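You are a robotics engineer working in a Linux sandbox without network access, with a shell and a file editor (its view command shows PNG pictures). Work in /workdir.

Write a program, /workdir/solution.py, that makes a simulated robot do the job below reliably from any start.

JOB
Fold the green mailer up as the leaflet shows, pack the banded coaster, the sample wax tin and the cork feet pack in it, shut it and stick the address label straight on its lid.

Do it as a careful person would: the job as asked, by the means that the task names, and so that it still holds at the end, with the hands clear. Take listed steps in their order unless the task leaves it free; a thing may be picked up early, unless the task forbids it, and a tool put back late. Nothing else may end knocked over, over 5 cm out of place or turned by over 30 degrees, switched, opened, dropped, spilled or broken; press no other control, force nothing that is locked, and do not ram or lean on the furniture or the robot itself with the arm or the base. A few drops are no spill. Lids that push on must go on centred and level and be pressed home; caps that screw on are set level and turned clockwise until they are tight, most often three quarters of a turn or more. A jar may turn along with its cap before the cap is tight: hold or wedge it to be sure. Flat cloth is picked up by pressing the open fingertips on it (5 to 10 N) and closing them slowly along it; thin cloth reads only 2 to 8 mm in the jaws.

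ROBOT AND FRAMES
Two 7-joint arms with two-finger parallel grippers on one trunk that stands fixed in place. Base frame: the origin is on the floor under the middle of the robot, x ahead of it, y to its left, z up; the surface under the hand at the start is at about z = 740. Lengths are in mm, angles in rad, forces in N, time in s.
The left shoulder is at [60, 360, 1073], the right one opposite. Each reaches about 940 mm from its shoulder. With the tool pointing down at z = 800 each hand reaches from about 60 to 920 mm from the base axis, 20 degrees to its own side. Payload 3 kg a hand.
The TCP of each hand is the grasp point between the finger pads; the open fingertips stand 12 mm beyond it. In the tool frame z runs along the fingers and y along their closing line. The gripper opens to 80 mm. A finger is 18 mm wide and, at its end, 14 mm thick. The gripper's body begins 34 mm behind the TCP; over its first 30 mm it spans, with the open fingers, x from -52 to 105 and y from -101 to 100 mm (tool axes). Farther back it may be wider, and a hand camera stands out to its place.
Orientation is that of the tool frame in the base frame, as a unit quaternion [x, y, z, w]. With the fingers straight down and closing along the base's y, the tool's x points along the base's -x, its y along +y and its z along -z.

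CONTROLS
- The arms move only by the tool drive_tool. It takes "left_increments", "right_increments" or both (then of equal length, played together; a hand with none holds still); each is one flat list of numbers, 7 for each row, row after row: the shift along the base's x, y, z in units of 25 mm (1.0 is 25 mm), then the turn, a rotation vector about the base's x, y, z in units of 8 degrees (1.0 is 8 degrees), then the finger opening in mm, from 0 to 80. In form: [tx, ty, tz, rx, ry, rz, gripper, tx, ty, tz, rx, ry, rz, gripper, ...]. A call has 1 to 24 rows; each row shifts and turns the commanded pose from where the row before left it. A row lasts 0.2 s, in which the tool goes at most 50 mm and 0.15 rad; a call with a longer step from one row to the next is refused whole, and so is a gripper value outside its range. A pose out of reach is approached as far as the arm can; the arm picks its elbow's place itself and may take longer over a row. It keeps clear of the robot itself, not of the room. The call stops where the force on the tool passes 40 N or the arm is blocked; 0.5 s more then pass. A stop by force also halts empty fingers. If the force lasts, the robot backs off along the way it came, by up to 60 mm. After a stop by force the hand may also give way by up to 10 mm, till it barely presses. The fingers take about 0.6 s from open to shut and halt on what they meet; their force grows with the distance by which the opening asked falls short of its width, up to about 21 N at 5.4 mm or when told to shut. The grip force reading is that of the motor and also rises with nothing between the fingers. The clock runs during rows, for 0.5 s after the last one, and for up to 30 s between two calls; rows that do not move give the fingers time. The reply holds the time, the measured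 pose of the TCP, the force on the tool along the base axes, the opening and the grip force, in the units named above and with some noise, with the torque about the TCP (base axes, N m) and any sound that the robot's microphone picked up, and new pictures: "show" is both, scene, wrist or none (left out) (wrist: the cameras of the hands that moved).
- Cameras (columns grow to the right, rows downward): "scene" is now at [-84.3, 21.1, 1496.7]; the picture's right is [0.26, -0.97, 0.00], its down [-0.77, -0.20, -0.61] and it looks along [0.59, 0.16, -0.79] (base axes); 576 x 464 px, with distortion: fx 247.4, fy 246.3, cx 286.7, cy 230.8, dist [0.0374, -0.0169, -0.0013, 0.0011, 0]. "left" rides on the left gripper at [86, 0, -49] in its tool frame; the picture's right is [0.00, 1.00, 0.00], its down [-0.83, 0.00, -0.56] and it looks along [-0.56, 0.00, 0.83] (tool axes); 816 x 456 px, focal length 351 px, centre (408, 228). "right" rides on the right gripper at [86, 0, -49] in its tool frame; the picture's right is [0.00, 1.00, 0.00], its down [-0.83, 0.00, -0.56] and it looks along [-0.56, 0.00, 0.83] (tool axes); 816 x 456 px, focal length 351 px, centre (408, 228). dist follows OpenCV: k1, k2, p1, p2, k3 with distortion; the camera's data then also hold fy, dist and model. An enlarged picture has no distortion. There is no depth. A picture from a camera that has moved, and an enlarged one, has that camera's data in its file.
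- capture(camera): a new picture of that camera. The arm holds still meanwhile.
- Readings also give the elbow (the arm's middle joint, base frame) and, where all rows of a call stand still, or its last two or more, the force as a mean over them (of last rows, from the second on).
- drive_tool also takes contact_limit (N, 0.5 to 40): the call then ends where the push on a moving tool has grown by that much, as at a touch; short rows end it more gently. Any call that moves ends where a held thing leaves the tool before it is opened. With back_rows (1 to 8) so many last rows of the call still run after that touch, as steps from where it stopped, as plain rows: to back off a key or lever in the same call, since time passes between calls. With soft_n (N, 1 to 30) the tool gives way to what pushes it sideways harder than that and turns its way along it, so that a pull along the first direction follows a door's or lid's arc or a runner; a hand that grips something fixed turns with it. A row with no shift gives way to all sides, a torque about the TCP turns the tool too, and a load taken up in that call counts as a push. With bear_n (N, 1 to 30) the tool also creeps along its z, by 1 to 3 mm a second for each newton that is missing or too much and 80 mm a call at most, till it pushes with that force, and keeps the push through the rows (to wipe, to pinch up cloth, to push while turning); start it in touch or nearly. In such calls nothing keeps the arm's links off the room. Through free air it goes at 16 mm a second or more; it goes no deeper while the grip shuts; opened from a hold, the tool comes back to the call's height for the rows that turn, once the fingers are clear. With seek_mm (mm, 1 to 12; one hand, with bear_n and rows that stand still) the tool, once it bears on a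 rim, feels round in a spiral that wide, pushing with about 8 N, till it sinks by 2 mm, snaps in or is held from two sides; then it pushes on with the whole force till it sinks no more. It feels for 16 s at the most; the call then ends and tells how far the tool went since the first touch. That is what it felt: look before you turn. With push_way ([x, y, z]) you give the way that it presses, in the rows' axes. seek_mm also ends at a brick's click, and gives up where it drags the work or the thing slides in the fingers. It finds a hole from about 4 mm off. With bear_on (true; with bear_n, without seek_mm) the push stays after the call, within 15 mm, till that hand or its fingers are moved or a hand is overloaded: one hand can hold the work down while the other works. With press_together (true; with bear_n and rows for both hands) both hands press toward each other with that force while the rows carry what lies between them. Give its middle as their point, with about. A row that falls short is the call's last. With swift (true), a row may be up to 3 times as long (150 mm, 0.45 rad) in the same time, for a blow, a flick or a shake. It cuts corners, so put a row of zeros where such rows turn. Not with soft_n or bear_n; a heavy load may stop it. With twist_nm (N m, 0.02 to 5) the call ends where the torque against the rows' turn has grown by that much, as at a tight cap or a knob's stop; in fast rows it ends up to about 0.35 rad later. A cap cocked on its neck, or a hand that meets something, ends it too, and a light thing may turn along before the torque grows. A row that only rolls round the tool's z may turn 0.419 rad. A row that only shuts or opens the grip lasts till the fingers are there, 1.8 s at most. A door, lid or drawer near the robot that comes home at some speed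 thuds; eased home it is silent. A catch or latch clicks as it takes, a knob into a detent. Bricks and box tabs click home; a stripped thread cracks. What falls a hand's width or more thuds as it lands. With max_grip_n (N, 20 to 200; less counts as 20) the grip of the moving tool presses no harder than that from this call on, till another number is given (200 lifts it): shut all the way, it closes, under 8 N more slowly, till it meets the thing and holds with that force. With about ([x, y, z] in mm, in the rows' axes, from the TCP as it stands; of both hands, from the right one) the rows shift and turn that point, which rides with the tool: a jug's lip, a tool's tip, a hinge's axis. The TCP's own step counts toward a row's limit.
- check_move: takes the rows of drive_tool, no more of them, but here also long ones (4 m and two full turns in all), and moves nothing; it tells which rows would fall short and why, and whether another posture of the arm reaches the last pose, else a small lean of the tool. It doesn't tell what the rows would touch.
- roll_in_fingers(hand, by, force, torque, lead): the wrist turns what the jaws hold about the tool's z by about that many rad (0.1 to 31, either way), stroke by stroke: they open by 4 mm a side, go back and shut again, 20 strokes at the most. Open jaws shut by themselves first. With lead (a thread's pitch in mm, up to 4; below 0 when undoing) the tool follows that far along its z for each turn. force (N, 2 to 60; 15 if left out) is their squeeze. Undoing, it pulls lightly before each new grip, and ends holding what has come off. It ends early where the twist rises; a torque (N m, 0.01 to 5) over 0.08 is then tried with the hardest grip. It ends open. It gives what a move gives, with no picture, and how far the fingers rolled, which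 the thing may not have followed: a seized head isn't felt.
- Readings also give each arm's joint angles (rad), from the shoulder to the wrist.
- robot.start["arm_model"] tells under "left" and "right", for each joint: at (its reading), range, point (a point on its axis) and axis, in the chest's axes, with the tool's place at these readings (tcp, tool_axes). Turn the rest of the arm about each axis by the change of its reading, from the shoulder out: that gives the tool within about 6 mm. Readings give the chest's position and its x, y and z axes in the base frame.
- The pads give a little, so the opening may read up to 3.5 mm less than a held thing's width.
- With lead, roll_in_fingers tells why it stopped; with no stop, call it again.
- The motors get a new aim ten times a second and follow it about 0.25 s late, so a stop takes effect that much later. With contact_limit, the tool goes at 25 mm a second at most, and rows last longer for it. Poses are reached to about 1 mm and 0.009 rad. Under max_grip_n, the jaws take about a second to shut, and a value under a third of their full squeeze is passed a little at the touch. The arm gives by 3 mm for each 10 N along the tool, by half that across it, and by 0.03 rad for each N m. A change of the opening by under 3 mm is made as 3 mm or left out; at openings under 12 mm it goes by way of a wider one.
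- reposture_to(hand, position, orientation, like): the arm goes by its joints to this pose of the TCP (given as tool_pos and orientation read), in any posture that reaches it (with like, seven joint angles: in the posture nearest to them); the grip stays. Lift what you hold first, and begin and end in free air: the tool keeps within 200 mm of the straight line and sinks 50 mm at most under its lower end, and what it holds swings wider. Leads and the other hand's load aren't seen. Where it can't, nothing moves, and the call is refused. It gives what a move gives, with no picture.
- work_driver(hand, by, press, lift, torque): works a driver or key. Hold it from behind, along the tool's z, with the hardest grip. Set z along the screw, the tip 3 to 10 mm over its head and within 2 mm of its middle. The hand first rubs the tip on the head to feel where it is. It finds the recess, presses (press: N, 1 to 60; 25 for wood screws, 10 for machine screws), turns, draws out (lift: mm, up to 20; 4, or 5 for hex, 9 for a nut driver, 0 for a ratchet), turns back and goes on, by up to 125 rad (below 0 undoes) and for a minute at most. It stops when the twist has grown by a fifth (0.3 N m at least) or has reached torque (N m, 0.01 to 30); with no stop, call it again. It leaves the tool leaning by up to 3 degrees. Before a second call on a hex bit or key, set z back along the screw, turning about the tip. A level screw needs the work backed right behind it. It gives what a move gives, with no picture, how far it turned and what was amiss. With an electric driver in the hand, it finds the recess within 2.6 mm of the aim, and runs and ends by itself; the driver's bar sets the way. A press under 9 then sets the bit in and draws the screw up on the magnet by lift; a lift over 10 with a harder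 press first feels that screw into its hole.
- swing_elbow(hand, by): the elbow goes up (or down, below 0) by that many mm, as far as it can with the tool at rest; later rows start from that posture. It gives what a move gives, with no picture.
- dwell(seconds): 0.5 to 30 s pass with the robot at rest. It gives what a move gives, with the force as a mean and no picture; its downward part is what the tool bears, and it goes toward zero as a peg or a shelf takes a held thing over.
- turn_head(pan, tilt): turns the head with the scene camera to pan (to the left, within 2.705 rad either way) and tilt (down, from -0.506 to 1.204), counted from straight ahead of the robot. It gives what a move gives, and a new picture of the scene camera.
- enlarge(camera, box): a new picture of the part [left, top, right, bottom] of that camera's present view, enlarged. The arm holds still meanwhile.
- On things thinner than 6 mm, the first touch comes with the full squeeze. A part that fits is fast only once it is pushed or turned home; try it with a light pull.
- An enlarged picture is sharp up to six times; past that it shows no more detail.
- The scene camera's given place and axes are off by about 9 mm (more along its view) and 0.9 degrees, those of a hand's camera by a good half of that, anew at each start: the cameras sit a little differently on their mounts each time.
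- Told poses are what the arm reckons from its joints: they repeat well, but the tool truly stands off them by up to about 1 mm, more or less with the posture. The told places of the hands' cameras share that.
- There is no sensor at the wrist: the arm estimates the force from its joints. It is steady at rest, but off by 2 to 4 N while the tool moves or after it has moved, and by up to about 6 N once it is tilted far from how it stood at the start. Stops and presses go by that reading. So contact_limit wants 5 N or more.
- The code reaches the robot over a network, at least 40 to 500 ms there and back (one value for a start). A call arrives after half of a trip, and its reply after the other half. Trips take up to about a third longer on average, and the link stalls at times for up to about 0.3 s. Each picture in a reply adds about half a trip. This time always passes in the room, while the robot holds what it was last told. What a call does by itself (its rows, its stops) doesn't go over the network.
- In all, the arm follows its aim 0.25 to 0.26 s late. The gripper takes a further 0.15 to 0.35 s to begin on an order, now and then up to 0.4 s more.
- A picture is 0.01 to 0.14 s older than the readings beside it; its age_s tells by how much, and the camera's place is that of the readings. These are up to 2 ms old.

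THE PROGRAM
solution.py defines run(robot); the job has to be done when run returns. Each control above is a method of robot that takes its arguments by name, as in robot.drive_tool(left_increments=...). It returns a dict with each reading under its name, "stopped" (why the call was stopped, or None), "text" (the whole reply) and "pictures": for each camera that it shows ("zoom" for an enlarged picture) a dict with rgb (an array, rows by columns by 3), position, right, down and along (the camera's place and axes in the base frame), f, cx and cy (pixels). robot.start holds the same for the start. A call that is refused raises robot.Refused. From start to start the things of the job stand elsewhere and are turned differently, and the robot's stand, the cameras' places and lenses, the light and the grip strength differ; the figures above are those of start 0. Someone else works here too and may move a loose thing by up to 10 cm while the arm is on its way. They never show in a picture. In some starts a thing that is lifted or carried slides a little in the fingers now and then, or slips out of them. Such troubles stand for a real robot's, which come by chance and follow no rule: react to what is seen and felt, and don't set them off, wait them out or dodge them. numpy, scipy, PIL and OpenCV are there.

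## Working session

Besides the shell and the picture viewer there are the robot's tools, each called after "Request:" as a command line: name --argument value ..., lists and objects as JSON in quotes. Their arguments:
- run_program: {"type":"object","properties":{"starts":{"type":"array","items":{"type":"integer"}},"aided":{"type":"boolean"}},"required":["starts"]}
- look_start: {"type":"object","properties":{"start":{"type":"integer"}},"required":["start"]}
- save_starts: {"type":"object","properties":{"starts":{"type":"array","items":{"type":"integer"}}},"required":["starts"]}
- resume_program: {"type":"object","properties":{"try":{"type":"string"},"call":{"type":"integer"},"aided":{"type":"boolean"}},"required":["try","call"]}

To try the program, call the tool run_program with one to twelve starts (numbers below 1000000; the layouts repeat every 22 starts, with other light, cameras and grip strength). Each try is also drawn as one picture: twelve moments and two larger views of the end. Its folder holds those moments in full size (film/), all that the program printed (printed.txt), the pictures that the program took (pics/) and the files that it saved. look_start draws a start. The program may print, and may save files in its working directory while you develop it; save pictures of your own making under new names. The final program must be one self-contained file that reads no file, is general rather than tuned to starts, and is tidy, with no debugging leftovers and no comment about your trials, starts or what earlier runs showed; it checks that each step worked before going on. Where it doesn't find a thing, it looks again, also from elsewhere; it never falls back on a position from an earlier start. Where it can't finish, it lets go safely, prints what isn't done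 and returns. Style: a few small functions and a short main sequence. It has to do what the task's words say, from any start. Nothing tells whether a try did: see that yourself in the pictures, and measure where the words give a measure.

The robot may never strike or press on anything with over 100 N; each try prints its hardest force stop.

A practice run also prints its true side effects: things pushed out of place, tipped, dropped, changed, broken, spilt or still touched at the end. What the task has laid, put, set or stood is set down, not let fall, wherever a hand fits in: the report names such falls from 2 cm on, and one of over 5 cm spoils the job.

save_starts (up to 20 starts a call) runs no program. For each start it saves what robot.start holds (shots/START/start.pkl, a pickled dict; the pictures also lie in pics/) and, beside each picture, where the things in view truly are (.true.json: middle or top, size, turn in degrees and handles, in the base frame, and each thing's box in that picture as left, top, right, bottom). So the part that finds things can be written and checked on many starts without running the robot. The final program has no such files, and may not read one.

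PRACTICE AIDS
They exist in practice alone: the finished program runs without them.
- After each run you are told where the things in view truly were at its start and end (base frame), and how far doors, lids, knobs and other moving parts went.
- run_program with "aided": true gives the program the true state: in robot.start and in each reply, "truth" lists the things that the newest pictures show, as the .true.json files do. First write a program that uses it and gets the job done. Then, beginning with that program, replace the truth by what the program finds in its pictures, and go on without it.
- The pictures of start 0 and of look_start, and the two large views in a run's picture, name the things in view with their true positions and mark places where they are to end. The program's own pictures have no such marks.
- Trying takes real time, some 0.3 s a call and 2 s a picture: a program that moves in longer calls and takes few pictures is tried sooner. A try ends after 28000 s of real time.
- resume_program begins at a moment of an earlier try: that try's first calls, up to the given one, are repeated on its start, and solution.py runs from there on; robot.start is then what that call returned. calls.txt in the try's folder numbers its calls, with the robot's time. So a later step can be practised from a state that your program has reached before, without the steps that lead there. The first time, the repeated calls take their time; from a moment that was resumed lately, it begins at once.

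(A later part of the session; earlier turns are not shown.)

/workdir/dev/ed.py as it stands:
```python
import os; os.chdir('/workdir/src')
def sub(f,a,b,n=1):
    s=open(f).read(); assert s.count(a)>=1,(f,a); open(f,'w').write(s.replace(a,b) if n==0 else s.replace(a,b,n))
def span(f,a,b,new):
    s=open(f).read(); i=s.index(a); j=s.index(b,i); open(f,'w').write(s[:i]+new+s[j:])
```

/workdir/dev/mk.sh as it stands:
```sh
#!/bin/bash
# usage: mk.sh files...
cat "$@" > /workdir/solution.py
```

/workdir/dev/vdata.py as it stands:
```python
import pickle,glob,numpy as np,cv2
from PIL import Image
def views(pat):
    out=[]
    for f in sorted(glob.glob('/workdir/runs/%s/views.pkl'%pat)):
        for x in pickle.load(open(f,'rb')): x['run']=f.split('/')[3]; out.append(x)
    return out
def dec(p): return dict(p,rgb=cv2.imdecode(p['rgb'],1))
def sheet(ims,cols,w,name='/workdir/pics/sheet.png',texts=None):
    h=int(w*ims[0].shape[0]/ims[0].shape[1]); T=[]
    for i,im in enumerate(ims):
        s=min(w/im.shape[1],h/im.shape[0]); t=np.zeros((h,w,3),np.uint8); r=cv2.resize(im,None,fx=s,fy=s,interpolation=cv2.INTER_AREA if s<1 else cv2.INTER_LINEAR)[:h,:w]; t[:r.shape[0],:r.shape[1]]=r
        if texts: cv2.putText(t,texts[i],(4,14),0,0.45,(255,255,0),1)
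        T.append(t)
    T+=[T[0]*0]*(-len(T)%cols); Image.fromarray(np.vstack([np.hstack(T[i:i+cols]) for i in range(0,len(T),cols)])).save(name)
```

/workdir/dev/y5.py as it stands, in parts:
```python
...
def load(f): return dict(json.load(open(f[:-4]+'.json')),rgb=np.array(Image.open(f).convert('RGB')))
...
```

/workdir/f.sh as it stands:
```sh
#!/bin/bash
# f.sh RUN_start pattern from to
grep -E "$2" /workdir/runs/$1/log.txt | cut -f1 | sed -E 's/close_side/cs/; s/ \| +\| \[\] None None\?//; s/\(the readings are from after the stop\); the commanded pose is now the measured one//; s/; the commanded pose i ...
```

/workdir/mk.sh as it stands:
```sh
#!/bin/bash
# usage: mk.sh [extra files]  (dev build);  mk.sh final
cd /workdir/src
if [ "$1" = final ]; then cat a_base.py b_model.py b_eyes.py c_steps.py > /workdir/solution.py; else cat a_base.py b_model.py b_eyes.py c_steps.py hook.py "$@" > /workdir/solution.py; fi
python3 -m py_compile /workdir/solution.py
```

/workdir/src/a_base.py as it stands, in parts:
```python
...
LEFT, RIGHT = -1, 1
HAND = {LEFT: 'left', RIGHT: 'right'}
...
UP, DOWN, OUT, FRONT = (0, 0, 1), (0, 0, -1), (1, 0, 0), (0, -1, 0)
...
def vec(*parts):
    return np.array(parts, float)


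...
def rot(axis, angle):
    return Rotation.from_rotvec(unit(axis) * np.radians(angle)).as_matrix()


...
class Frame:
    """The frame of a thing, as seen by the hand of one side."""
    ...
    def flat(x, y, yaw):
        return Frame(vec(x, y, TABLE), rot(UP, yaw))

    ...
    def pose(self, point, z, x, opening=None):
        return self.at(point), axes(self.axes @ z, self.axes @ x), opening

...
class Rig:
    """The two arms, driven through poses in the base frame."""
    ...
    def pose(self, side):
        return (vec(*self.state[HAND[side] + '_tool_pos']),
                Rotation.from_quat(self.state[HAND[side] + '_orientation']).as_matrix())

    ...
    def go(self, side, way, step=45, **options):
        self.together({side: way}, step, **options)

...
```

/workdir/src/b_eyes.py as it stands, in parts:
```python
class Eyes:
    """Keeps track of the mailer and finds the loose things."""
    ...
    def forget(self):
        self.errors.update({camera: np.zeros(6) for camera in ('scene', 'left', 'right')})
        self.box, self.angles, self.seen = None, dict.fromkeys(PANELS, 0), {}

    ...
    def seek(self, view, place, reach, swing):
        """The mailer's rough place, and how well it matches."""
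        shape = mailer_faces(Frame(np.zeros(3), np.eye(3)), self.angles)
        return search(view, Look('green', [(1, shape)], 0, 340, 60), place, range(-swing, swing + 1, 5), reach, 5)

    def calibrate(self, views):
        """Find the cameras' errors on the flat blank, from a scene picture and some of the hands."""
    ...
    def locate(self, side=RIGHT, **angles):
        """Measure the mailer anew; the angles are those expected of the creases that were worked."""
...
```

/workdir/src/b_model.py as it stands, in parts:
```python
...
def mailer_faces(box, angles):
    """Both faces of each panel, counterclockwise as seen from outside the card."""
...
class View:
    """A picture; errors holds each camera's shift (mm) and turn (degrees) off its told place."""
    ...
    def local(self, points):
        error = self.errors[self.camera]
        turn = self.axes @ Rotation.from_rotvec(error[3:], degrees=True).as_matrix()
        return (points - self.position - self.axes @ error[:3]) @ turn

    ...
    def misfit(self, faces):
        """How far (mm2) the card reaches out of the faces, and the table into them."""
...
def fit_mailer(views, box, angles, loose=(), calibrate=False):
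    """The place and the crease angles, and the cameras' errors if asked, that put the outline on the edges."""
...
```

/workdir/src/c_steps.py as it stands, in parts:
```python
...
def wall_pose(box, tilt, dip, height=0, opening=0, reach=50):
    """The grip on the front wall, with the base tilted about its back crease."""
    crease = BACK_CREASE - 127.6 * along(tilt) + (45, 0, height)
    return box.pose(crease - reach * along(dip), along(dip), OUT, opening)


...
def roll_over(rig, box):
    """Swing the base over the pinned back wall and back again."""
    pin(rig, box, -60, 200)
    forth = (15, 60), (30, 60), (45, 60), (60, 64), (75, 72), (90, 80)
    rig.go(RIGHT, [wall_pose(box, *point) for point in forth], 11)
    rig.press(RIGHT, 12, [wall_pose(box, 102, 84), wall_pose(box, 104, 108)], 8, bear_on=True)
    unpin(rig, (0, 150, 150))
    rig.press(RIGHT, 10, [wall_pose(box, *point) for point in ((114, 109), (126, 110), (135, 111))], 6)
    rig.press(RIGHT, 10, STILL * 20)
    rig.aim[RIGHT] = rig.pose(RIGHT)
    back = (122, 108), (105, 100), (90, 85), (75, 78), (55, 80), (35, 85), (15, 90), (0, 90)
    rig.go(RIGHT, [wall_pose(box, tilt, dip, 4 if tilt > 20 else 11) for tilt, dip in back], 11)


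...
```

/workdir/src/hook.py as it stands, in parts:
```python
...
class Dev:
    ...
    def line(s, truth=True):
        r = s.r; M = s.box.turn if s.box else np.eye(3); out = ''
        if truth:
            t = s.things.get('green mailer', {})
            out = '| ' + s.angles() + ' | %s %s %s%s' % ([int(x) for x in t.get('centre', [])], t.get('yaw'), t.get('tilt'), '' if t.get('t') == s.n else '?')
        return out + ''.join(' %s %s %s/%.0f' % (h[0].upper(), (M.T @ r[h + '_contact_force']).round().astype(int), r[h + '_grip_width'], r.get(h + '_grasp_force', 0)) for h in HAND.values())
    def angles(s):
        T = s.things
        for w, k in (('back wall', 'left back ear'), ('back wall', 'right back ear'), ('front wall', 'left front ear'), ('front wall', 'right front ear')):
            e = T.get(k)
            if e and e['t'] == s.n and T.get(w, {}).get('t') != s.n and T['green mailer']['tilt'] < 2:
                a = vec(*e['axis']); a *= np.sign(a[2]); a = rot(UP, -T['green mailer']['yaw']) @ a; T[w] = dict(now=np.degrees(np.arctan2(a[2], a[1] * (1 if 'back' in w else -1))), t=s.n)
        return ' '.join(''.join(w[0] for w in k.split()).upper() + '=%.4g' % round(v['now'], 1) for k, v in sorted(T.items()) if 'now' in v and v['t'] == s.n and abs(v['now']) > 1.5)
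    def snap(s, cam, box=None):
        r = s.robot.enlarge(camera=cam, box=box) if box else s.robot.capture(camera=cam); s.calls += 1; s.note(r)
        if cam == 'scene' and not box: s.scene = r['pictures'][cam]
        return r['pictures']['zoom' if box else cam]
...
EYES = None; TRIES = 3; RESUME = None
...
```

View /workdir/pics/sheet.png

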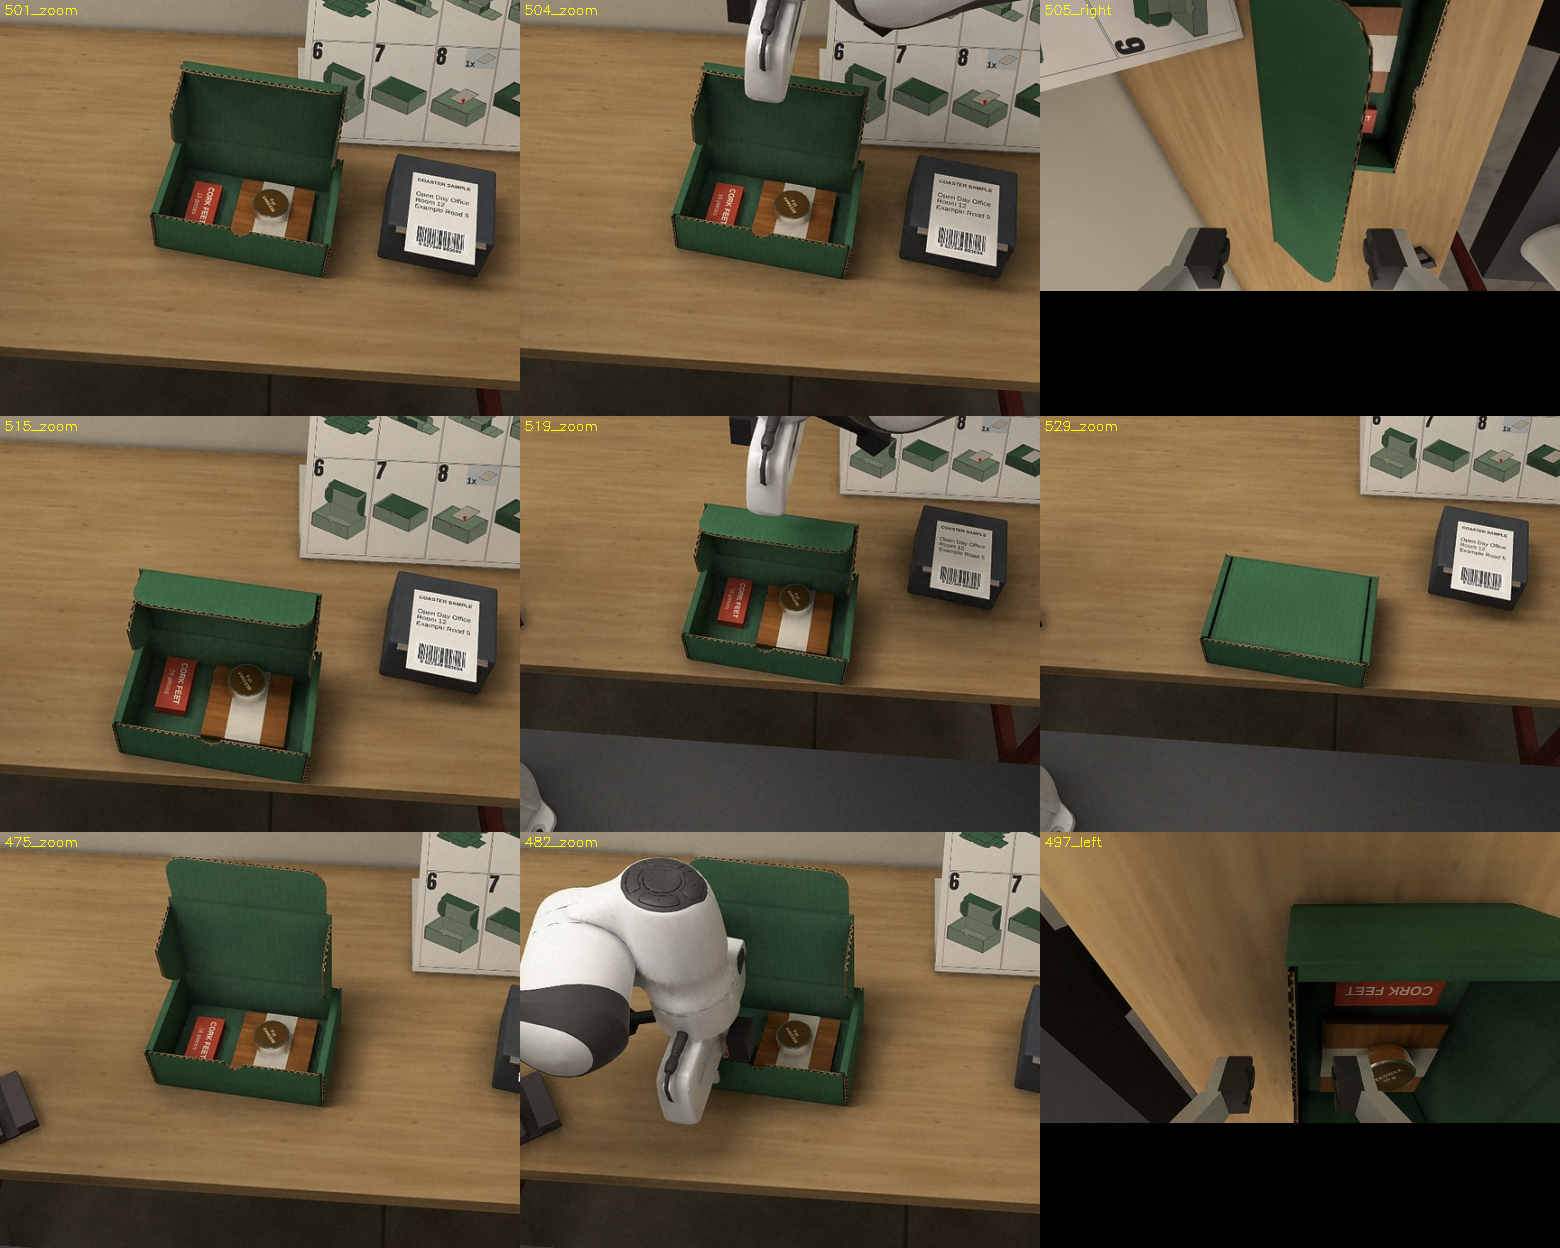

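```bash
cd /workdir; cat > src/t.py <<'E'
def from_pose(rig, side, f):
    """the flat frame for which f(box) is the present pose, in x, y and yaw"""
    p, R = rig.pose(side); q, Q, _ = f(Frame.flat(0, 0, 0)); S = R @ Q.T
    yaw = np.degrees(np.arctan2(S[1, 0], S[0, 0])); o = p - rot(UP, yaw) @ q
    print('FRAME', o, yaw); return Frame.flat(o[0], o[1], yaw)
def main(robot):
    global EYES
    rig = Rig(robot); EYES = e = Eyes(rig); rig.opening[RIGHT] = 0; rig.holding[RIGHT] = True
    DEV.box = e.box = box = from_pose(rig, RIGHT, lambda b: wall_pose(b, 135, 111))
    def show(tag):
        DEV.snap('scene'); t = DEV.things['green mailer']; print(tag, 'base', box.local(vec(*t['centre'])), t['tilt'], 'crease', [box.local(vec(*DEV.things[k]['pivot'])) for k in ('back wall', 'front wall', 'lid') if 'pivot' in DEV.things.get(k, {})], DEV.line())
    show('start')
    back = (122, 108), (105, 100), (90, 85), (82, 81), (75, 78), (70, 78.5), (65, 79), (60, 79.5), (55, 80), (45, 82), (35, 85), (15, 90), (0, 90)
    for tilt, dip in back:
        rig.go(RIGHT, [wall_pose(box, tilt, dip, 4 if tilt > 20 else 11)], 11); show((tilt, dip))
TRIES = 1
WATCH = ()
E
./mk.sh w.py t.py
```

```text
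(no output)
```

Request:
resume_program --try "160_start298" --call 88 --aided true

```text
start 298: the program ran to its end; ended at 149 s after 28 calls; force stops 0; side effects: pk box front is still touched; picture: runs/161_start298/film.png
truly, at the start (base frame, mm): green mailer middle [497.0, 104.0, 741.0], turned -111.0 degrees; banded coaster middle [551.0, 389.0, 791.0], turned -90.0 degrees; green mailer inside top [501.0, 103.0, 743.0], turned -111.0 degrees; sample wax tin middle [764.0, 217.0, 748.0], turned -81.0 degrees; cork feet pack middle [711.0, 391.0, 748.0], turned -120.0 degrees; address label middle [546.0, -354.0, 815.0], turned -61.0 degrees; green mailer right wall top middle [433.0, -58.0, 741.0], turned to 0.0 degrees (shut 90.0, open 0.0); green mailer right outer wall middle [447.0, -24.0, 741.0], turned to 0.0 degrees (shut 90.0, open 0.0); green mailer right back ear middle [539.0, -51.0, 741.0], turned to 0.0 degrees (shut 90.0, open 0.0); green mailer right inner wall middle [420.0, -92.0, 741.0], turned to 0.0 degrees (shut 90.0, open 0.0); green mailer left front ear middle [454.0, 259.0, 741.0], turned to -0.0 degrees (shut 90.0, open 0.0); green mailer right front ear middle [360.0, 19.0, 741.0], turned to -0.0 degrees (shut 90.0, open 0.0); green mailer right lid wing middle [635.0, -76.0, 741.0], turned to 0.0 degrees (shut 90.0, open 0.0); coaster stand middle [551.0, 389.0, 748.0], turned -77.0 degrees; green mailer back wall middle [588.0, 68.0, 741.0], turned to -0.0 degrees (shut 90.0, open 0.0); green mailer left wall top middle [560.0, 266.0, 741.0], turned to 0.0 degrees (shut 90.0, open 0.0)
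truly, at the end (base frame, mm): green mailer middle [461.0, 62.0, 743.0], turned -90.0 degrees; banded coaster middle [551.0, 389.0, 791.0], turned -90.0 degrees; green mailer inside top [465.0, 62.0, 744.0], turned -90.0 degrees; sample wax tin middle [764.0, 217.0, 748.0], turned -81.0 degrees; cork feet pack middle [711.0, 391.0, 748.0], turned -120.0 degrees; address label middle [546.0, -354.0, 815.0], turned -61.0 degrees; green mailer front wall middle [396.0, 63.0, 778.0], turned to 88.4 degrees (shut 90.0, open 0.0); green mailer right front ear middle [396.0, -66.0, 777.0], turned to -0.0 degrees (shut 90.0, open 0.0); green mailer right outer wall middle [460.0, -75.0, 743.0], turned to 0.5 degrees (shut 90.0, open 0.0); green mailer left lid wing middle [590.0, 179.0, 855.0], turned to 0.4 degrees (shut 90.0, open 0.0); green mailer back wall middle [541.0, 62.0, 771.0], turned to 61.4 degrees (shut 90.0, open 0.0); green mailer right wall top middle [460.0, -111.0, 744.0], turned to -0.0 degrees (shut 90.0, open 0.0); green mailer right back ear middle [540.0, -67.0, 769.0], turned to 0.1 degrees (shut 90.0, open 0.0); green mailer left front ear middle [397.0, 191.0, 777.0], turned to -0.0 degrees (shut 90.0, open 0.0); green mailer right inner wall middle [459.0, -148.0, 744.0], turned to -0.0 degrees (shut 90.0, open 0.0); green mailer left outer wall middle [461.0, 199.0, 743.0], turned to 0.2 degrees (shut 90.0, open 0.0)
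truly, parts that move: green mailer right wall top turns from 90 (shut) to 0 (open) degrees: 0 at the start, 0 to 0 on the way, -0 at the end; green mailer right outer wall turns from 90 (shut) to 0 (open) degrees: 0 at the start, -1.7 to 1.4 on the way, 0.5 at the end; green mailer right back ear turns from 90 (shut) to 0 (open) degrees: 0 at the start, 0 to 0.1 on the way, 0.1 at the end; green mailer right inner wall turns from 90 (shut) to 0 (open) degrees: 0 at the start, 0 to 0 on the way, -0 at the end; green mailer left front ear turns from 90 (shut) to 0 (open) degrees: -0 at the start, -0 to -0 on the way, -0 at the end; green mailer right front ear turns from 90 (shut) to 0 (open) degrees: -0 at the start, -0 to -0 on the way, -0 at the end; green mailer right lid wing turns from 90 (shut) to 0 (open) degrees: 0 at the start, 0 to 0.2 on the way, 0.2 at the end; green mailer back wall turns from 90 (shut) to 0 (open) degrees: -0 at the start, -0 to 136.6 on the way, 61.4 at the end
```

```bash
cd /workdir; grep -v '^~' runs/161_start298/log.txt | cut -f1 | cut -c1-220
```

```text
FRAME [460.   65.3   3.3] -90.0796408772612
start base [  2.2 104.   46. ] 137 crease [array([ 3.3, 57. ,  2. ]), array([  2.1, 151. ,  89. ]), array([  2.2, 124. ,   1. ])] | BW=136.6 FW=-24.9 ROW=-1.7 | [564, 63, 786] -90.0 137 L [ 0  1 -2] 0.0/28 R [4 2 9] 2.6/
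(122, 108) base [ 2.2 88.  53. ] 127 crease [array([ 2.3, 50. ,  2. ]), array([  2.2, 127. , 104. ]), array([  2.2, 117. ,   2. ])] | BW=126.7 FW=-18.2 ROW=-1.6 | [548, 63, 793] -90.0 127 L [ 0  0 -1] 0.0/28 R [-2  1  3]
(105, 100) base [ 2.2 71.  61. ] 111 crease [array([ 2.3, 48. ,  2. ]), array([  2.2,  95. , 121. ]), array([  2.2, 117. ,   2. ])] | BW=111.1 FW=-10.4 | [531, 63, 801] -90.0 111 L [ 1  0 -2] 0.0/28 R [-1  0  2] 2.6/36
(90, 85) base [ 2.3 56.  65. ] 97 crease [array([ 2.3, 48. ,  1. ]), array([  2.3,  64. , 128. ]), array([  2.2, 117. ,   2. ])] | BW=97.2 FW=-11.2 | [516, 63, 805] -90.0 97 L [-1  1 -2] 0.0/28 R [-1  1  7] 2.6/36
(82, 81) base [ 2.3 47.  65. ] 89 crease [array([ 2.3, 48. ,  1. ]), array([  2.3,  46. , 129. ]), array([  2.2, 117. ,   2. ])] | BW=89.3 FW=-7.6 | [507, 63, 805] -90.0 89 L [ 0  0 -2] 0.0/28 R [ 1 -1 12] 2.6/36
(75, 78) base [ 2.3 40.  65. ] 82 crease [array([ 2.3, 48. ,  2. ]), array([  2.3,  31. , 128. ]), array([  2.2, 117. ,   2. ])] | BW=82.4 FW=-4.2 | [500, 63, 805] -90.0 82 L [ 0  1 -2] 0.0/28 R [ 4 -3 18] 2.6/36
(70, 78.5) base [ 2.3 33.  64. ] 77 crease [array([ 2.3, 48. ,  2. ]), array([  2.3,  19. , 126. ]), array([  2.2, 117. ,   2. ])] | BW=76.9 FW=1.9 | [493, 63, 804] -90.0 77 L [ 0  0 -2] 0.0/28 R [ 4 -6 22] 2.6/36
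(65, 79) base [ 2.3 27.  63. ] 72 crease [array([ 2.3, 47. ,  2. ]), array([  2.3,   8. , 123. ]), array([  2.2, 117. ,   2. ])] | BW=71.7 FW=7.8 | [487, 63, 803] -90.0 72 L [ 0  1 -2] 0.0/28 R [ 4 -7 27] 2.6/36
(60, 79.5) base [ 3.3 34.  56. ] 57 crease [array([ 3.2, 69. ,  2. ]), array([  2.3,  -0. , 110. ]), array([  2.2, 117. ,   2. ])] | BW=62.3 FW=22.7 | [494, 62, 796] -90.0 57 L [ 0  1 -1] 0.0/28 R [ 3 -2  5] 2.6/36
(55, 80) base [ 3.3 30.  53. ] 52 crease [array([ 3.2, 69. ,  2. ]), array([  2.4,  -9. , 103. ]), array([  2.2, 117. ,   2. ])] | BW=61.6 FW=27.6 | [490, 62, 793] -90.0 52 L [ 0  1 -1] 0.0/28 R [1 0 3] 2.3/36
(45, 82) base [ 2.3 22.  45. ] 43 crease [array([ 3.2, 69. ,  2. ]), array([  2.4, -26. ,  89. ]), array([  2.2, 117. ,   2. ])] | BW=61.3 FW=38.9 | [482, 63, 785] -90.0 43 L [ 0  1 -1] 0.0/28 R [-1  0  2] 2.3/36
(35, 85) base [ 3.3 14.  36. ] 32 crease [array([ 3.2, 68. ,  2. ]), array([  3.4, -40. ,  71. ]), array([  2.2, 117. ,   2. ])] | BW=61.3 FW=52.2 | [474, 62, 776] -90.0 32 L [ 0  0 -1] 0.0/28 R [ 0  2 -1] 2.3/36
(15, 90) base [ 3.3  2.  19. ] 16 crease [array([ 3.3, 64. ,  2. ]), array([  3.4, -59. ,  37. ]), array([  2.2, 117. ,   2. ])] | BW=61.4 FW=73.6 | [462, 62, 759] -90.0 16 L [ 0  0 -1] 0.0/27 R [ 0 -1 -1] 2.3/36
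(0, 90) base [3.3 1.  3. ] 1 crease [array([ 3.2, 65. ,  1. ]), array([  2.4, -63. ,   4. ]), array([  2.2, 117. ,   2. ])] | BW=61.4 FW=88.4 | [461, 62, 743] -90.0 1 L [ 0  0 -1] 0.0/28 R [ 0 -1  2] 2.3/36
END t=149 calls=28
```

```bash
cd /workdir; python3 - <<'E'
import sys; sys.path.insert(0,'dev')
from ed import sub
sub('/workdir/src/c_steps.py','''    back = (122, 108), (105, 100), (90, 85), (75, 78), (55, 80), (35, 85), (15, 90), (0, 90)
    rig.go(RIGHT, [wall_pose(box, tilt, dip, 4 if tilt > 20 else 11) for tilt, dip in back], 11)
''','''    back = zip((122, 105, 90, 75, 55, 35, 15, 0), (108, 100, 85, 75, 68, 80, 90, 90), (6, 9, 11, 15, 19, 14, 11, 11))
    rig.go(RIGHT, [wall_pose(box, *point) for point in back], 11, jolts=2)
''')
sub('/workdir/src/t.py','''    back = (122, 108), (105, 100), (90, 85), (82, 81), (75, 78), (70, 78.5), (65, 79), (60, 79.5), (55, 80), (45, 82), (35, 85), (15, 90), (0, 90)
    for tilt, dip in back:
        rig.go(RIGHT, [wall_pose(box, tilt, dip, 4 if tilt > 20 else 11)], 11); show((tilt, dip))
''','''    T, D, H = (122, 105, 90, 75, 55, 35, 15, 0), (108, 100, 85, 75, 68, 80, 90, 90), (6, 9, 11, 15, 19, 14, 11, 11)
    for tilt in (122, 105, 90, 82, 75, 70, 65, 60, 55, 45, 35, 15, 0):
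        dip, h = np.interp(tilt, T[::-1], D[::-1]), np.interp(tilt, T[::-1], H[::-1])
        rig.go(RIGHT, [wall_pose(box, tilt, dip, h)], 11); show(tilt)
''')
E
./mk.sh w.py t.py; cd dev; python3 - <<'E'
from vdata import *
d='/workdir/runs/160_start298/pics/'
fs=['117_right','123_zoom','134_zoom','135_left','136_right','154_zoom','166_right','189_right','205_zoom']
sheet([np.array(Image.open(d+f+'.png').convert('RGB')) for f in fs],3,520,texts=fs)
E
```

```text
(no output)
```

Request:
resume_program --try "160_start298" --call 88 --aided true

```text
start 298: the program ran to its end; ended at 151 s after 28 calls; force stops 0; side effects: pk box front is still touched; picture: runs/162_start298/film.png
truly, at the start (base frame, mm): green mailer middle [497.0, 104.0, 741.0], turned -111.0 degrees; banded coaster middle [551.0, 389.0, 791.0], turned -90.0 degrees; green mailer inside top [501.0, 103.0, 743.0], turned -111.0 degrees; sample wax tin middle [764.0, 217.0, 748.0], turned -81.0 degrees; cork feet pack middle [711.0, 391.0, 748.0], turned -120.0 degrees; address label middle [546.0, -354.0, 815.0], turned -61.0 degrees; green mailer right wall top middle [433.0, -58.0, 741.0], turned to 0.0 degrees (shut 90.0, open 0.0); green mailer right outer wall middle [447.0, -24.0, 741.0], turned to 0.0 degrees (shut 90.0, open 0.0); green mailer right back ear middle [539.0, -51.0, 741.0], turned to 0.0 degrees (shut 90.0, open 0.0); green mailer right inner wall middle [420.0, -92.0, 741.0], turned to 0.0 degrees (shut 90.0, open 0.0); green mailer left front ear middle [454.0, 259.0, 741.0], turned to -0.0 degrees (shut 90.0, open 0.0); green mailer right front ear middle [360.0, 19.0, 741.0], turned to -0.0 degrees (shut 90.0, open 0.0); green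 mailer right lid wing middle [635.0, -76.0, 741.0], turned to 0.0 degrees (shut 90.0, open 0.0); coaster stand middle [551.0, 389.0, 748.0], turned -77.0 degrees; green mailer back wall middle [588.0, 68.0, 741.0], turned to -0.0 degrees (shut 90.0, open 0.0); green mailer left wall top middle [560.0, 266.0, 741.0], turned to 0.0 degrees (shut 90.0, open 0.0)
truly, at the end (base frame, mm): green mailer middle [461.0, 63.0, 743.0], turned -90.0 degrees; banded coaster middle [551.0, 389.0, 791.0], turned -90.0 degrees; green mailer inside top [465.0, 63.0, 744.0], turned -90.0 degrees; sample wax tin middle [764.0, 217.0, 748.0], turned -81.0 degrees; cork feet pack middle [711.0, 391.0, 748.0], turned -120.0 degrees; address label middle [546.0, -354.0, 815.0], turned -61.0 degrees; green mailer front wall middle [397.0, 63.0, 778.0], turned to 88.1 degrees (shut 90.0, open 0.0); green mailer right front ear middle [397.0, -66.0, 777.0], turned to -0.0 degrees (shut 90.0, open 0.0); green mailer right outer wall middle [461.0, -74.0, 743.0], turned to 0.2 degrees (shut 90.0, open 0.0); green mailer left lid wing middle [590.0, 180.0, 855.0], turned to 0.4 degrees (shut 90.0, open 0.0); green mailer back wall middle [542.0, 63.0, 771.0], turned to 61.4 degrees (shut 90.0, open 0.0); green mailer right wall top middle [461.0, -111.0, 743.0], turned to -0.0 degrees (shut 90.0, open 0.0); green mailer left front ear middle [397.0, 192.0, 777.0], turned to -0.0 degrees (shut 90.0, open 0.0); green mailer right inner wall middle [461.0, -147.0, 743.0], turned to -0.0 degrees (shut 90.0, open 0.0); green mailer left outer wall middle [461.0, 200.0, 743.0], turned to 0.1 degrees (shut 90.0, open 0.0); green mailer left back ear middle [541.0, 192.0, 769.0], turned to 0.1 degrees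 (shut 90.0, open 0.0)
truly, parts that move: green mailer right wall top turns from 90 (shut) to 0 (open) degrees: 0 at the start, 0 to 0 on the way, -0 at the end; green mailer right outer wall turns from 90 (shut) to 0 (open) degrees: 0 at the start, -1.7 to 0.2 on the way, 0.2 at the end; green mailer right back ear turns from 90 (shut) to 0 (open) degrees: 0 at the start, 0 to 0.2 on the way, 0.2 at the end; green mailer right inner wall turns from 90 (shut) to 0 (open) degrees: 0 at the start, 0 to 0 on the way, -0 at the end; green mailer left front ear turns from 90 (shut) to 0 (open) degrees: -0 at the start, -0 to -0 on the way, -0 at the end; green mailer right front ear turns from 90 (shut) to 0 (open) degrees: -0 at the start, -0 to -0 on the way, -0 at the end; green mailer right lid wing turns from 90 (shut) to 0 (open) degrees: 0 at the start, 0 to 0.2 on the way, 0.2 at the end; green mailer back wall turns from 90 (shut) to 0 (open) degrees: -0 at the start, -0 to 136.6 on the way, 61.4 at the end
```

View /workdir/pics/sheet.png

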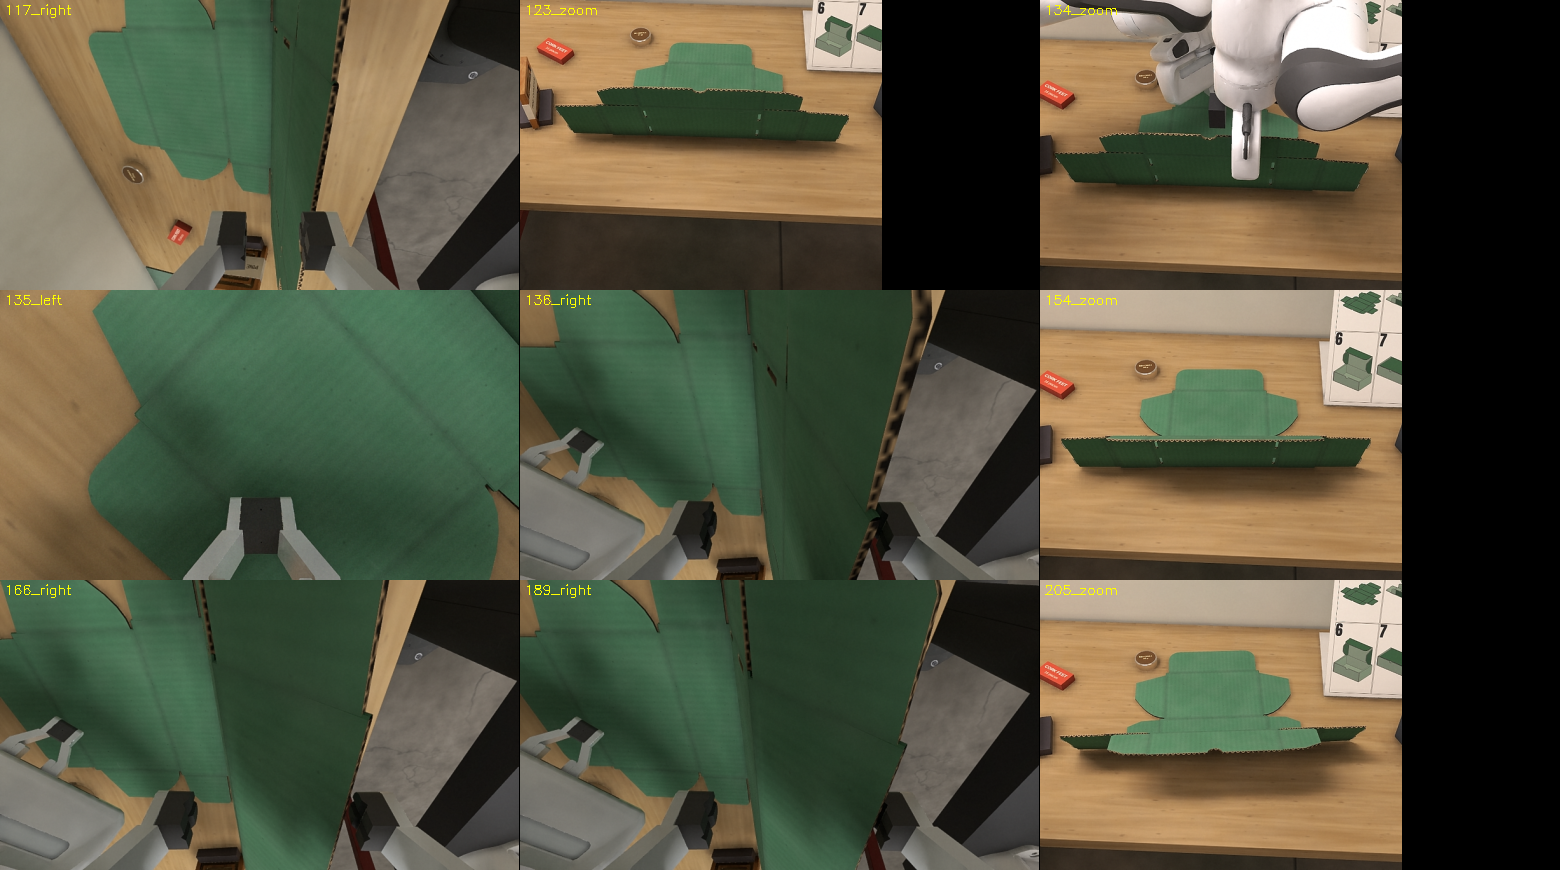

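```bash
cd /workdir; grep -v '^~' runs/162_start298/log.txt | cut -f1 | sed -E 's/array//g; s/ L \[.*0.0\/2[78]//' | cut -c1-220; cat runs/160_start298/pics/123_zoom.json; ls dev
```

```text
FRAME [460.   65.3   3.3] -90.0796408772612
start base [  2.2 104.   46. ] 137 crease [([ 3.3, 57. ,  2. ]), ([  2.1, 151. ,  89. ]), ([  2.2, 124. ,   1. ])] | BW=136.6 FW=-24.9 ROW=-1.7 | [564, 63, 786] -90.0 137 R [4 2 9] 2.6/36
122 base [ 2.2 89.  54. ] 126 crease [([ 2.3, 51. ,  2. ]), ([  2.2, 126. , 105. ]), ([  2.2, 118. ,   2. ])] | BW=125.7 FW=-17 | [549, 63, 794] -90.0 126 R [0 2 2] 2.6/36
105 base [ 2.2 80.  64. ] 104 crease [([ 2.3, 64. ,  2. ]), ([  2.2,  95. , 126. ]), ([  2.2, 118. ,   2. ])] | BW=103.7 FW=-3.1 | [540, 63, 804] -90.0 104 R [-1 -2  1] 2.6/36
90 base [ 2.2 68.  68. ] 86 crease [([ 2.2, 72. ,  4. ]), ([  2.3,  64. , 132. ]), ([  2.2, 118. ,   2. ])] | BW=85.6 | [528, 63, 808] -90.0 86 R [ 0  1 -2] 2.6/36
82 base [ 3.3 57.  70. ] 81 crease [([ 3.2, 67. ,  7. ]), ([  3.3,  46. , 133. ]), ([  2.2, 118. ,   2. ])] | BW=79.3 | [517, 62, 810] -90.0 81 R [ 0  1 -2] 2.6/36
75 base [ 2.3 46.  69. ] 76 crease [([ 2.3, 61. ,  7. ]), ([  2.3,  31. , 132. ]), ([  2.2, 118. ,   2. ])] | BW=74.7 | [506, 63, 809] -90.0 76 R [-1  0 -3] 2.3/36
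70 base [ 2.3 38.  67. ] 75 crease [([ 2.3, 55. ,  6. ]), ([  2.3,  21. , 129. ]), ([  2.2, 118. ,   2. ])] | BW=73.5 | [498, 63, 807] -90.0 75 R [ 1  2 -2] 2.6/36
65 base [ 2.3 30.  65. ] 73 crease [([ 2.3, 49. ,  4. ]), ([  2.3,  11. , 127. ]), ([  2.2, 118. ,   2. ])] | BW=72.1 | [490, 63, 805] -90.0 73 R [ 0  2 -2] 2.6/36
60 base [ 2.3 23.  62. ] 70 crease [([ 2.3, 44. ,  2. ]), ([  2.3,   1. , 123. ]), ([  2.2, 118. ,   2. ])] | BW=70.2 | [483, 63, 802] -90.0 70 R [ 0  1 -1] 2.6/36
55 base [ 1.3 18.  60. ] 66 crease [([ 1.3, 45. ,  2. ]), ([  1.4,  -8. , 118. ]), ([  2.2, 118. ,   2. ])] | BW=65.4 FW=3.2 | [478, 64, 800] -90.0 66 R [ 1 -1  3] 2.6/36
45 base [ 2.3 15.  52. ] 52 crease [([ 2.3, 55. ,  2. ]), ([  2.4, -25. , 102. ]), ([  2.2, 118. ,   2. ])] | BW=61.7 FW=22.3 | [475, 63, 792] -90.0 52 R [ 0 -1  1] 2.3/36
35 base [ 1.3 10.  42. ] 39 crease [([ 1.3, 60. ,  2. ]), ([  1.4, -40. ,  82. ]), ([  2.2, 118. ,   2. ])] | BW=61.5 FW=40.7 | [470, 64, 782] -90.0 39 R [-1 -2  2] 2.3/36
15 base [ 2.3  3.  20. ] 16 crease [([ 2.3, 64. ,  2. ]), ([  2.4, -59. ,  37. ]), ([  2.2, 118. ,   2. ])] | BW=61.4 FW=73.4 | [463, 63, 760] -90.0 16 R [ 0 -1  0] 2.3/36
0 base [2.3 1.  3. ] 1 crease [([ 2.2, 65. ,  1. ]), ([  2.4, -63. ,   4. ]), ([  2.2, 118. ,   2. ])] | BW=61.4 FW=88.1 | [461, 63, 743] -90.0 1 R [ 0  1 -1] 2.3/36
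END t=150 calls=28
{"position": [-77.6, 4.6, 1490.8], "right": [0.0522, -0.9986, 0.0001], "down": [-0.7935, -0.0415, -0.6071], "along": [0.6063, 0.0316, -0.7946], "f": 833.1, "cx": 322.9, "cy": 223.8, "age_s": 0.113}arm.py
b3.py
bulge.py
bulge2.py
cal.py
data.py
e1.py
e2.py
e3.py
e4.py
e5.py
e6.py
ed.py
env.py
env2.py
f1.py
f2.py
f3.py
f4.py
f5.py
g1.py
g2.py
g3.py
geo.py
h1.py
h2.py
i1.py
i2.py
i3.py
i4.py
i5.py
i6.py
i7.py
i8.py
j1.py
j2.py
j3.py
k0.py
k1.py
k2.py
k3.py
k4.py
k5.py
k6.py
k7.py
k8.py
k9.py
kin.py
l2.sh
last.sh
lay.py
lb.py
ld.py
lib0.py
lib1.py
loc.py
look.py
m1.py
m2.py
m3.py
m4.py
m5.py
m6.py
m7.py
mk.sh
mock.py
n1.py
n2.py
n3.py
n4.py
pin.py
pk.py
pl.py
plan.py
pp.py
q1.py
q2.py
rect.py
reg.py
rp.py
sheet.py
st.py
survey.py
sw.py
t1.py
t2.py
things.py
unused.py
v1.py
v2.py
v3.py
v4.py
v5.py
v6.py
v7.py
v8.py
v9.py
vdata.py
vs.py
w1.py
w2.py
w3.py
w4.py
w5.py
x1.py
y1.py
y2.py
y3.py
y4.py
y5.py
y6.py
y7.py
y8.py
```

```bash
cd /workdir/dev; cat > rp2.py <<'E'
import json, glob, time, sys, numpy as np
from PIL import Image
exec(''.join(open('/workdir/src/%s.py' % n).read() for n in ('a_base', 'b_model', 'b_eyes', 'c_steps')))
np.set_printoptions(precision=1, suppress=True, linewidth=200)
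def pic(run, name):
    d = '/workdir/runs/%s/pics/%s' % (run, name); p = json.load(open(d + '.json')); p['rgb'] = np.array(Image.open(d + '.png').convert('RGB')); return p
class Off(Eyes):
    def __init__(s, run):
        s.run = run; s.errors = {}; s.table = None; s.misled = []; s.forget(); s.queue = []
        class R:
            def pose(r, hand): return vec(0, 0, 900 if any(HAND[hand] in n for n in s.queue) else 1100), None
        s.rig = R()
    def view(s, n): return View(pic(s.run, n), 'scene' if 'zoom' in n else n.split('_')[1], s.errors)
    def overview(s, *a): return s.view(s.queue.pop(0))
    def closeup(s, side): return s.view(s.queue.pop(0))
    def cal(s):
        names = sorted(f.split('/')[-1][:-4] for f in glob.glob('/workdir/runs/%s/pics/*.png' % s.run))[4:13]
        views = [s.view(n) for n in names]; box, _ = s.seek(views[0], Frame.flat(480, 40, -90), 220, 45)
        s.box = fit_mailer(views[:1], box, s.angles)[0]; s.calibrate(views)
    def loc(s, *names, side=RIGHT, **kw):
        s.queue = list(names); t = time.process_time()
        try: s.locate(side, **kw)
        except Snag as x: print(x)
        print(names, s.box.origin[:2], round(s.box.yaw, 1), {k: round(float(v)) for k, v in s.seen.items() if abs(v) > 2}, 'mis %.0f' % s.view(names[0]).misfit(mailer_faces(s.box, s.seen)), '%.0fs' % (time.process_time() - t))
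if __name__ == '__main__':
    e = Off('160_start298'); e.cal(); print(e.box.origin, e.box.yaw, e.errors)
    e.box = Frame.flat(460, 65, -90); e.angles.update({('base', 0): 0, ('front', 0): 60})
    e.loc('123_zoom'); e.loc('134_zoom', '135_left', '136_right'); e.loc('154_zoom'); e.loc('164_zoom', '165_left', '166_right'); e.loc('177_zoom'); e.loc('187_zoom', '188_left', '189_right'); e.loc('205_zoom')
E
python3 rp2.py
```

```text
[497.  104.8 740. ] -111.49616400218062 {'scene': array([ -0.1,   0.6, -25.7,   0.1,   0.4,   0.2]), 'left': array([ 0.4,  2.9, -3.1, -0.5,  0.3, -0.1]), 'right': array([-5.2,  2. , -0.5, -0.2, -0.5, -0.2])}
('123_zoom',) [566.3  53.2] -89.6 {('base', 0): 48, ('lid', 0): 124, ('wing', -1): 108, ('wing', 1): 96} mis 2340 43s
('134_zoom', '135_left', '136_right') [566.3  53.2] -89.6 {('base', 0): 48, ('back', 0): -8, ('lid', 0): 124, ('wing', -1): 108, ('back_ear', 1): 16, ('outer', 1): -4, ('wing', 1): 64} mis 154 30s
('154_zoom',) [566.3  53.2] -89.6 {('base', 0): 44, ('front', 0): -12, ('lid', 0): 124, ('tuck', 0): -8, ('front_ear', -1): 68, ('wing', -1): 108, ('front_ear', 1): 68, ('wing', 1): 96} mis 2594 40s
('164_zoom', '165_left', '166_right') [558.   49.7] -87.7 {('base', 0): 48, ('front', 0): -20, ('back', 0): 4, ('lid', 0): 124, ('front_ear', -1): 68, ('back_ear', -1): 12, ('wing', -1): 108, ('front_ear', 1): 68, ('back_ear', 1): 32, ('wing', 1): 96} mis 258 34s
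('177_zoom',) [568.5  49.5] -87.4 {('base', 0): 44, ('front', 0): -16, ('lid', 0): 124, ('tuck', 0): -4, ('front_ear', -1): 68, ('outer', -1): -4, ('wing', -1): 108, ('front_ear', 1): 68, ('top', 1): -8, ('wing', 1): 96} mis 1780 31s
('187_zoom', '188_left', '189_right') [573.5  52. ] -87.9 {('base', 0): 44, ('front', 0): -20, ('lid', 0): 124, ('front_ear', -1): 68, ('outer', -1): -8, ('wing', -1): 108, ('front_ear', 1): 68, ('outer', 1): 20, ('wing', 1): 96} mis 347 35s
the mailer does not look as it should
('205_zoom',) [570.5  52.2] -84.7 {('base', 0): 29, ('front', 0): -4, ('lid', 0): 123, ('tuck', 0): -16, ('front_ear', -1): 68, ('outer', -1): -17, ('wing', -1): 108, ('front_ear', 1): 68, ('outer', 1): -16, ('wing', 1): 96} mis 8383 33s
```

```bash
cd /workdir/dev; cat > rp3.py <<'E'
from rp2 import *
e = Off('160_start298'); e.cal()
e.box = Frame.flat(460, 65, -90); e.angles.update({('base', 0): 64, ('front', 0): 4})
e.loc('123_zoom'); e.loc('134_zoom', '135_left', '136_right'); e.loc('154_zoom'); e.loc('164_zoom', '165_left', '166_right'); e.loc('177_zoom'); e.loc('187_zoom', '188_left', '189_right'); e.loc('205_zoom')
E
python3 rp3.py; cd ..; ./f.sh 159_start288 '.' 131 175 200
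```

```text
('123_zoom',) [440.7  62.6] -89.6 {('base', 0): 72, ('front', 0): 5} mis 0 0s
('134_zoom', '135_left', '136_right') [439.6  62.7] -89.7 {('base', 0): 72, ('front', 0): 4} mis 0 0s
('154_zoom',) [462.2  54.2] -87.2 {('base', 0): 64, ('outer', -1): 4, ('outer', 1): 4} mis 1352 37s
('164_zoom', '165_left', '166_right') [460.3  54.8] -87.4 {('base', 0): 65, ('outer', 1): 2, ('top', 1): 4} mis 1483 38s
('177_zoom',) [462.2  54.1] -87.2 {('base', 0): 64, ('outer', -1): 4, ('outer', 1): 4} mis 1304 38s
('187_zoom', '188_left', '189_right') [460.5  54.6] -87.3 {('base', 0): 65, ('outer', 1): 2, ('inner', 1): 4} mis 1473 37s
('205_zoom',) [476.8  58.8] -84.8 {('base', 0): 64, ('front', 0): -13, ('back', 0): 4, ('tuck', 0): -7, ('top', -1): 8, ('top', 1): 7} mis 946 40s
~131 let_go:17  L [ 0  1 -1] 14.1/0 R [-1 -1  0] 24.3/0 
@131  locate at [453.02, 42.0, -89.93] mis 6 B=64 FW=7  
@133 raise_walls find coaster [526.8 345.9] -114 score [0.67]
@134 raise_walls find tin [663. 255.] -90 score [0.61]
@135 raise_walls find cork [573.  499.5] -48 score [0.74]
~137 raise_walls/raise_back:2  L [ 1  0 -1] 14.1/0 R [-1  1  1] 24.3/0 
~138 raise_walls/raise_back:2  L [ 1 -1  0] 0.0/21 R [-2  1  1] 24.3/0 
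~139 raise_walls/raise_back:3  L [1 0 1] 0.0/20 R [0 0 0] 24.3/0 
~140 raise_walls/raise_back:3  L [ 0 -1  1] 0.0/20 R [ 0 -2 -1] 70.1/0 
@140 raise_walls/raise_back locate at [453.03, 41.97, -90.0] mis 0 B=65 FW=6  
~144 raise_walls/raise_back:6  L [ 1 -1  1] 0.0/20 R [1 0 0] 70.1/0 
~145 raise_walls/raise_back:6  L [ 1 -1 -1] 0.0/20 R [1 0 0] 70.1/0 
~146 raise_walls/raise_back:6  L [-3 -7 27] 0.0/20 R [1 0 0] 70.1/0 
~147 raise_walls/raise_back:6  L [-3 -6 27] 0.0/20 R [ 0 -3  0] 50.2/0 
~148 raise_walls/raise_back:6  L [-3 -7 27] 0.0/21 R [1 0 1] 2.9/26 
~149 raise_walls/raise_back:6  L [-3 -6 27] 0.0/20 R [1 1 1] 2.9/26 
~150 raise_walls/raise_back:6  L [-3 -6 27] 0.0/20 R [ 1 -1  0] 16.0/0 
~151 raise_walls/raise_back:6  L [-3 -6 27] 0.0/20 R [-2  7  0] 4.8/26 
~152 raise_walls/raise_back:6  L [ 0 -3  8] 0.0/20 R [-2  6  1] 4.2/26 
~153 raise_walls/raise_back:6  L [ 1 -1 -2] 0.0/20 R [ 1 -3  2] 2.9/26 
~154 raise_walls/raise_back:8  L [ 1 -1 -2] 0.0/20 R [-1 -1  2] 2.9/26 
~155 raise_walls/raise_back:8  L [ 1 -3 -2] 0.0/20 R [1 0 2] 2.7/26 
~156 raise_walls/raise_back:8  L [ 3  0 -2] 0.0/21 R [1 0 2] 2.7/26 
~157 raise_walls/raise_back:8  L [ -3 -11  28] 0.0/21 R [0 2 1] 2.9/26 
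~158 raise_walls/raise_back:8  L [-1 -8 26] 0.0/21 R [ 2 -2 -2] 2.7/26 
~159 raise_walls/raise_back:8  L [-2 -8 28] 0.0/21 R [2 1 7] 2.7/26 
~160 raise_walls/raise_back:8  L [ 1 -1  9] 0.0/20 R [ 4  3 12] 2.7/26 
~161 raise_walls/raise_back:8  L [ 0  0 -1] 0.0/20 R [ 3  4 13] 2.7/26 
~162 raise_walls/raise_back:8  L [ 0  0 -1] 0.0/20 R [0 1 6] 2.9/26 
~163 raise_walls/raise_back:8  L [ 0  0 -1] 0.0/20 R [-3  1  9] 2.9/26 
~164 raise_walls/raise_back:8  L [ 0  0 -3] 0.0/20 R [-1 -2  8] 2.7/26 
~165 raise_walls/raise_back:8  L [ 1 -1 -2] 0.0/21 R [ 0 -2  2] 2.7/26 
~166 raise_walls/raise_back:9  L [ 1 -1 -2] 0.0/21 R [ 0 -2  0] 2.7/26 
~167 raise_walls/raise_back:9  L [-1  0 -2] 0.0/21 R [ 0 -1  2] 2.7/26 
~168 raise_walls/shift_mailer:4  L [ 0  0 -2] 0.0/21 R [ 0 -1  4] 2.7/26 
~169 raise_walls/overbend_front:1  L [ 0  0 -2] 0.0/20 R [-2 -1  3] 2.7/26 
~170 raise_walls/overbend_front:2  L [ 0 -1 -1] 0.0/20 R [-3 -1  2] 2.7/26 
~171 raise_walls/overbend_front:3  L [-1  0 -1] 0.0/20 R [0 1 0] 2.7/26 
~172 raise_walls/overbend_front:4  L [ 0 -1 -1] 0.0/21 R [-1  1  0] 56.4/0 
~173 raise_walls/overbend_front:4  L [-1 -1 -2] 0.0/20 R [-1 -1  0] 56.4/0 
~175 raise_walls/overbend_front:5  L [ 0  0 -1] 0.0/20 R [-1 -1  1] 56.4/0 
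```

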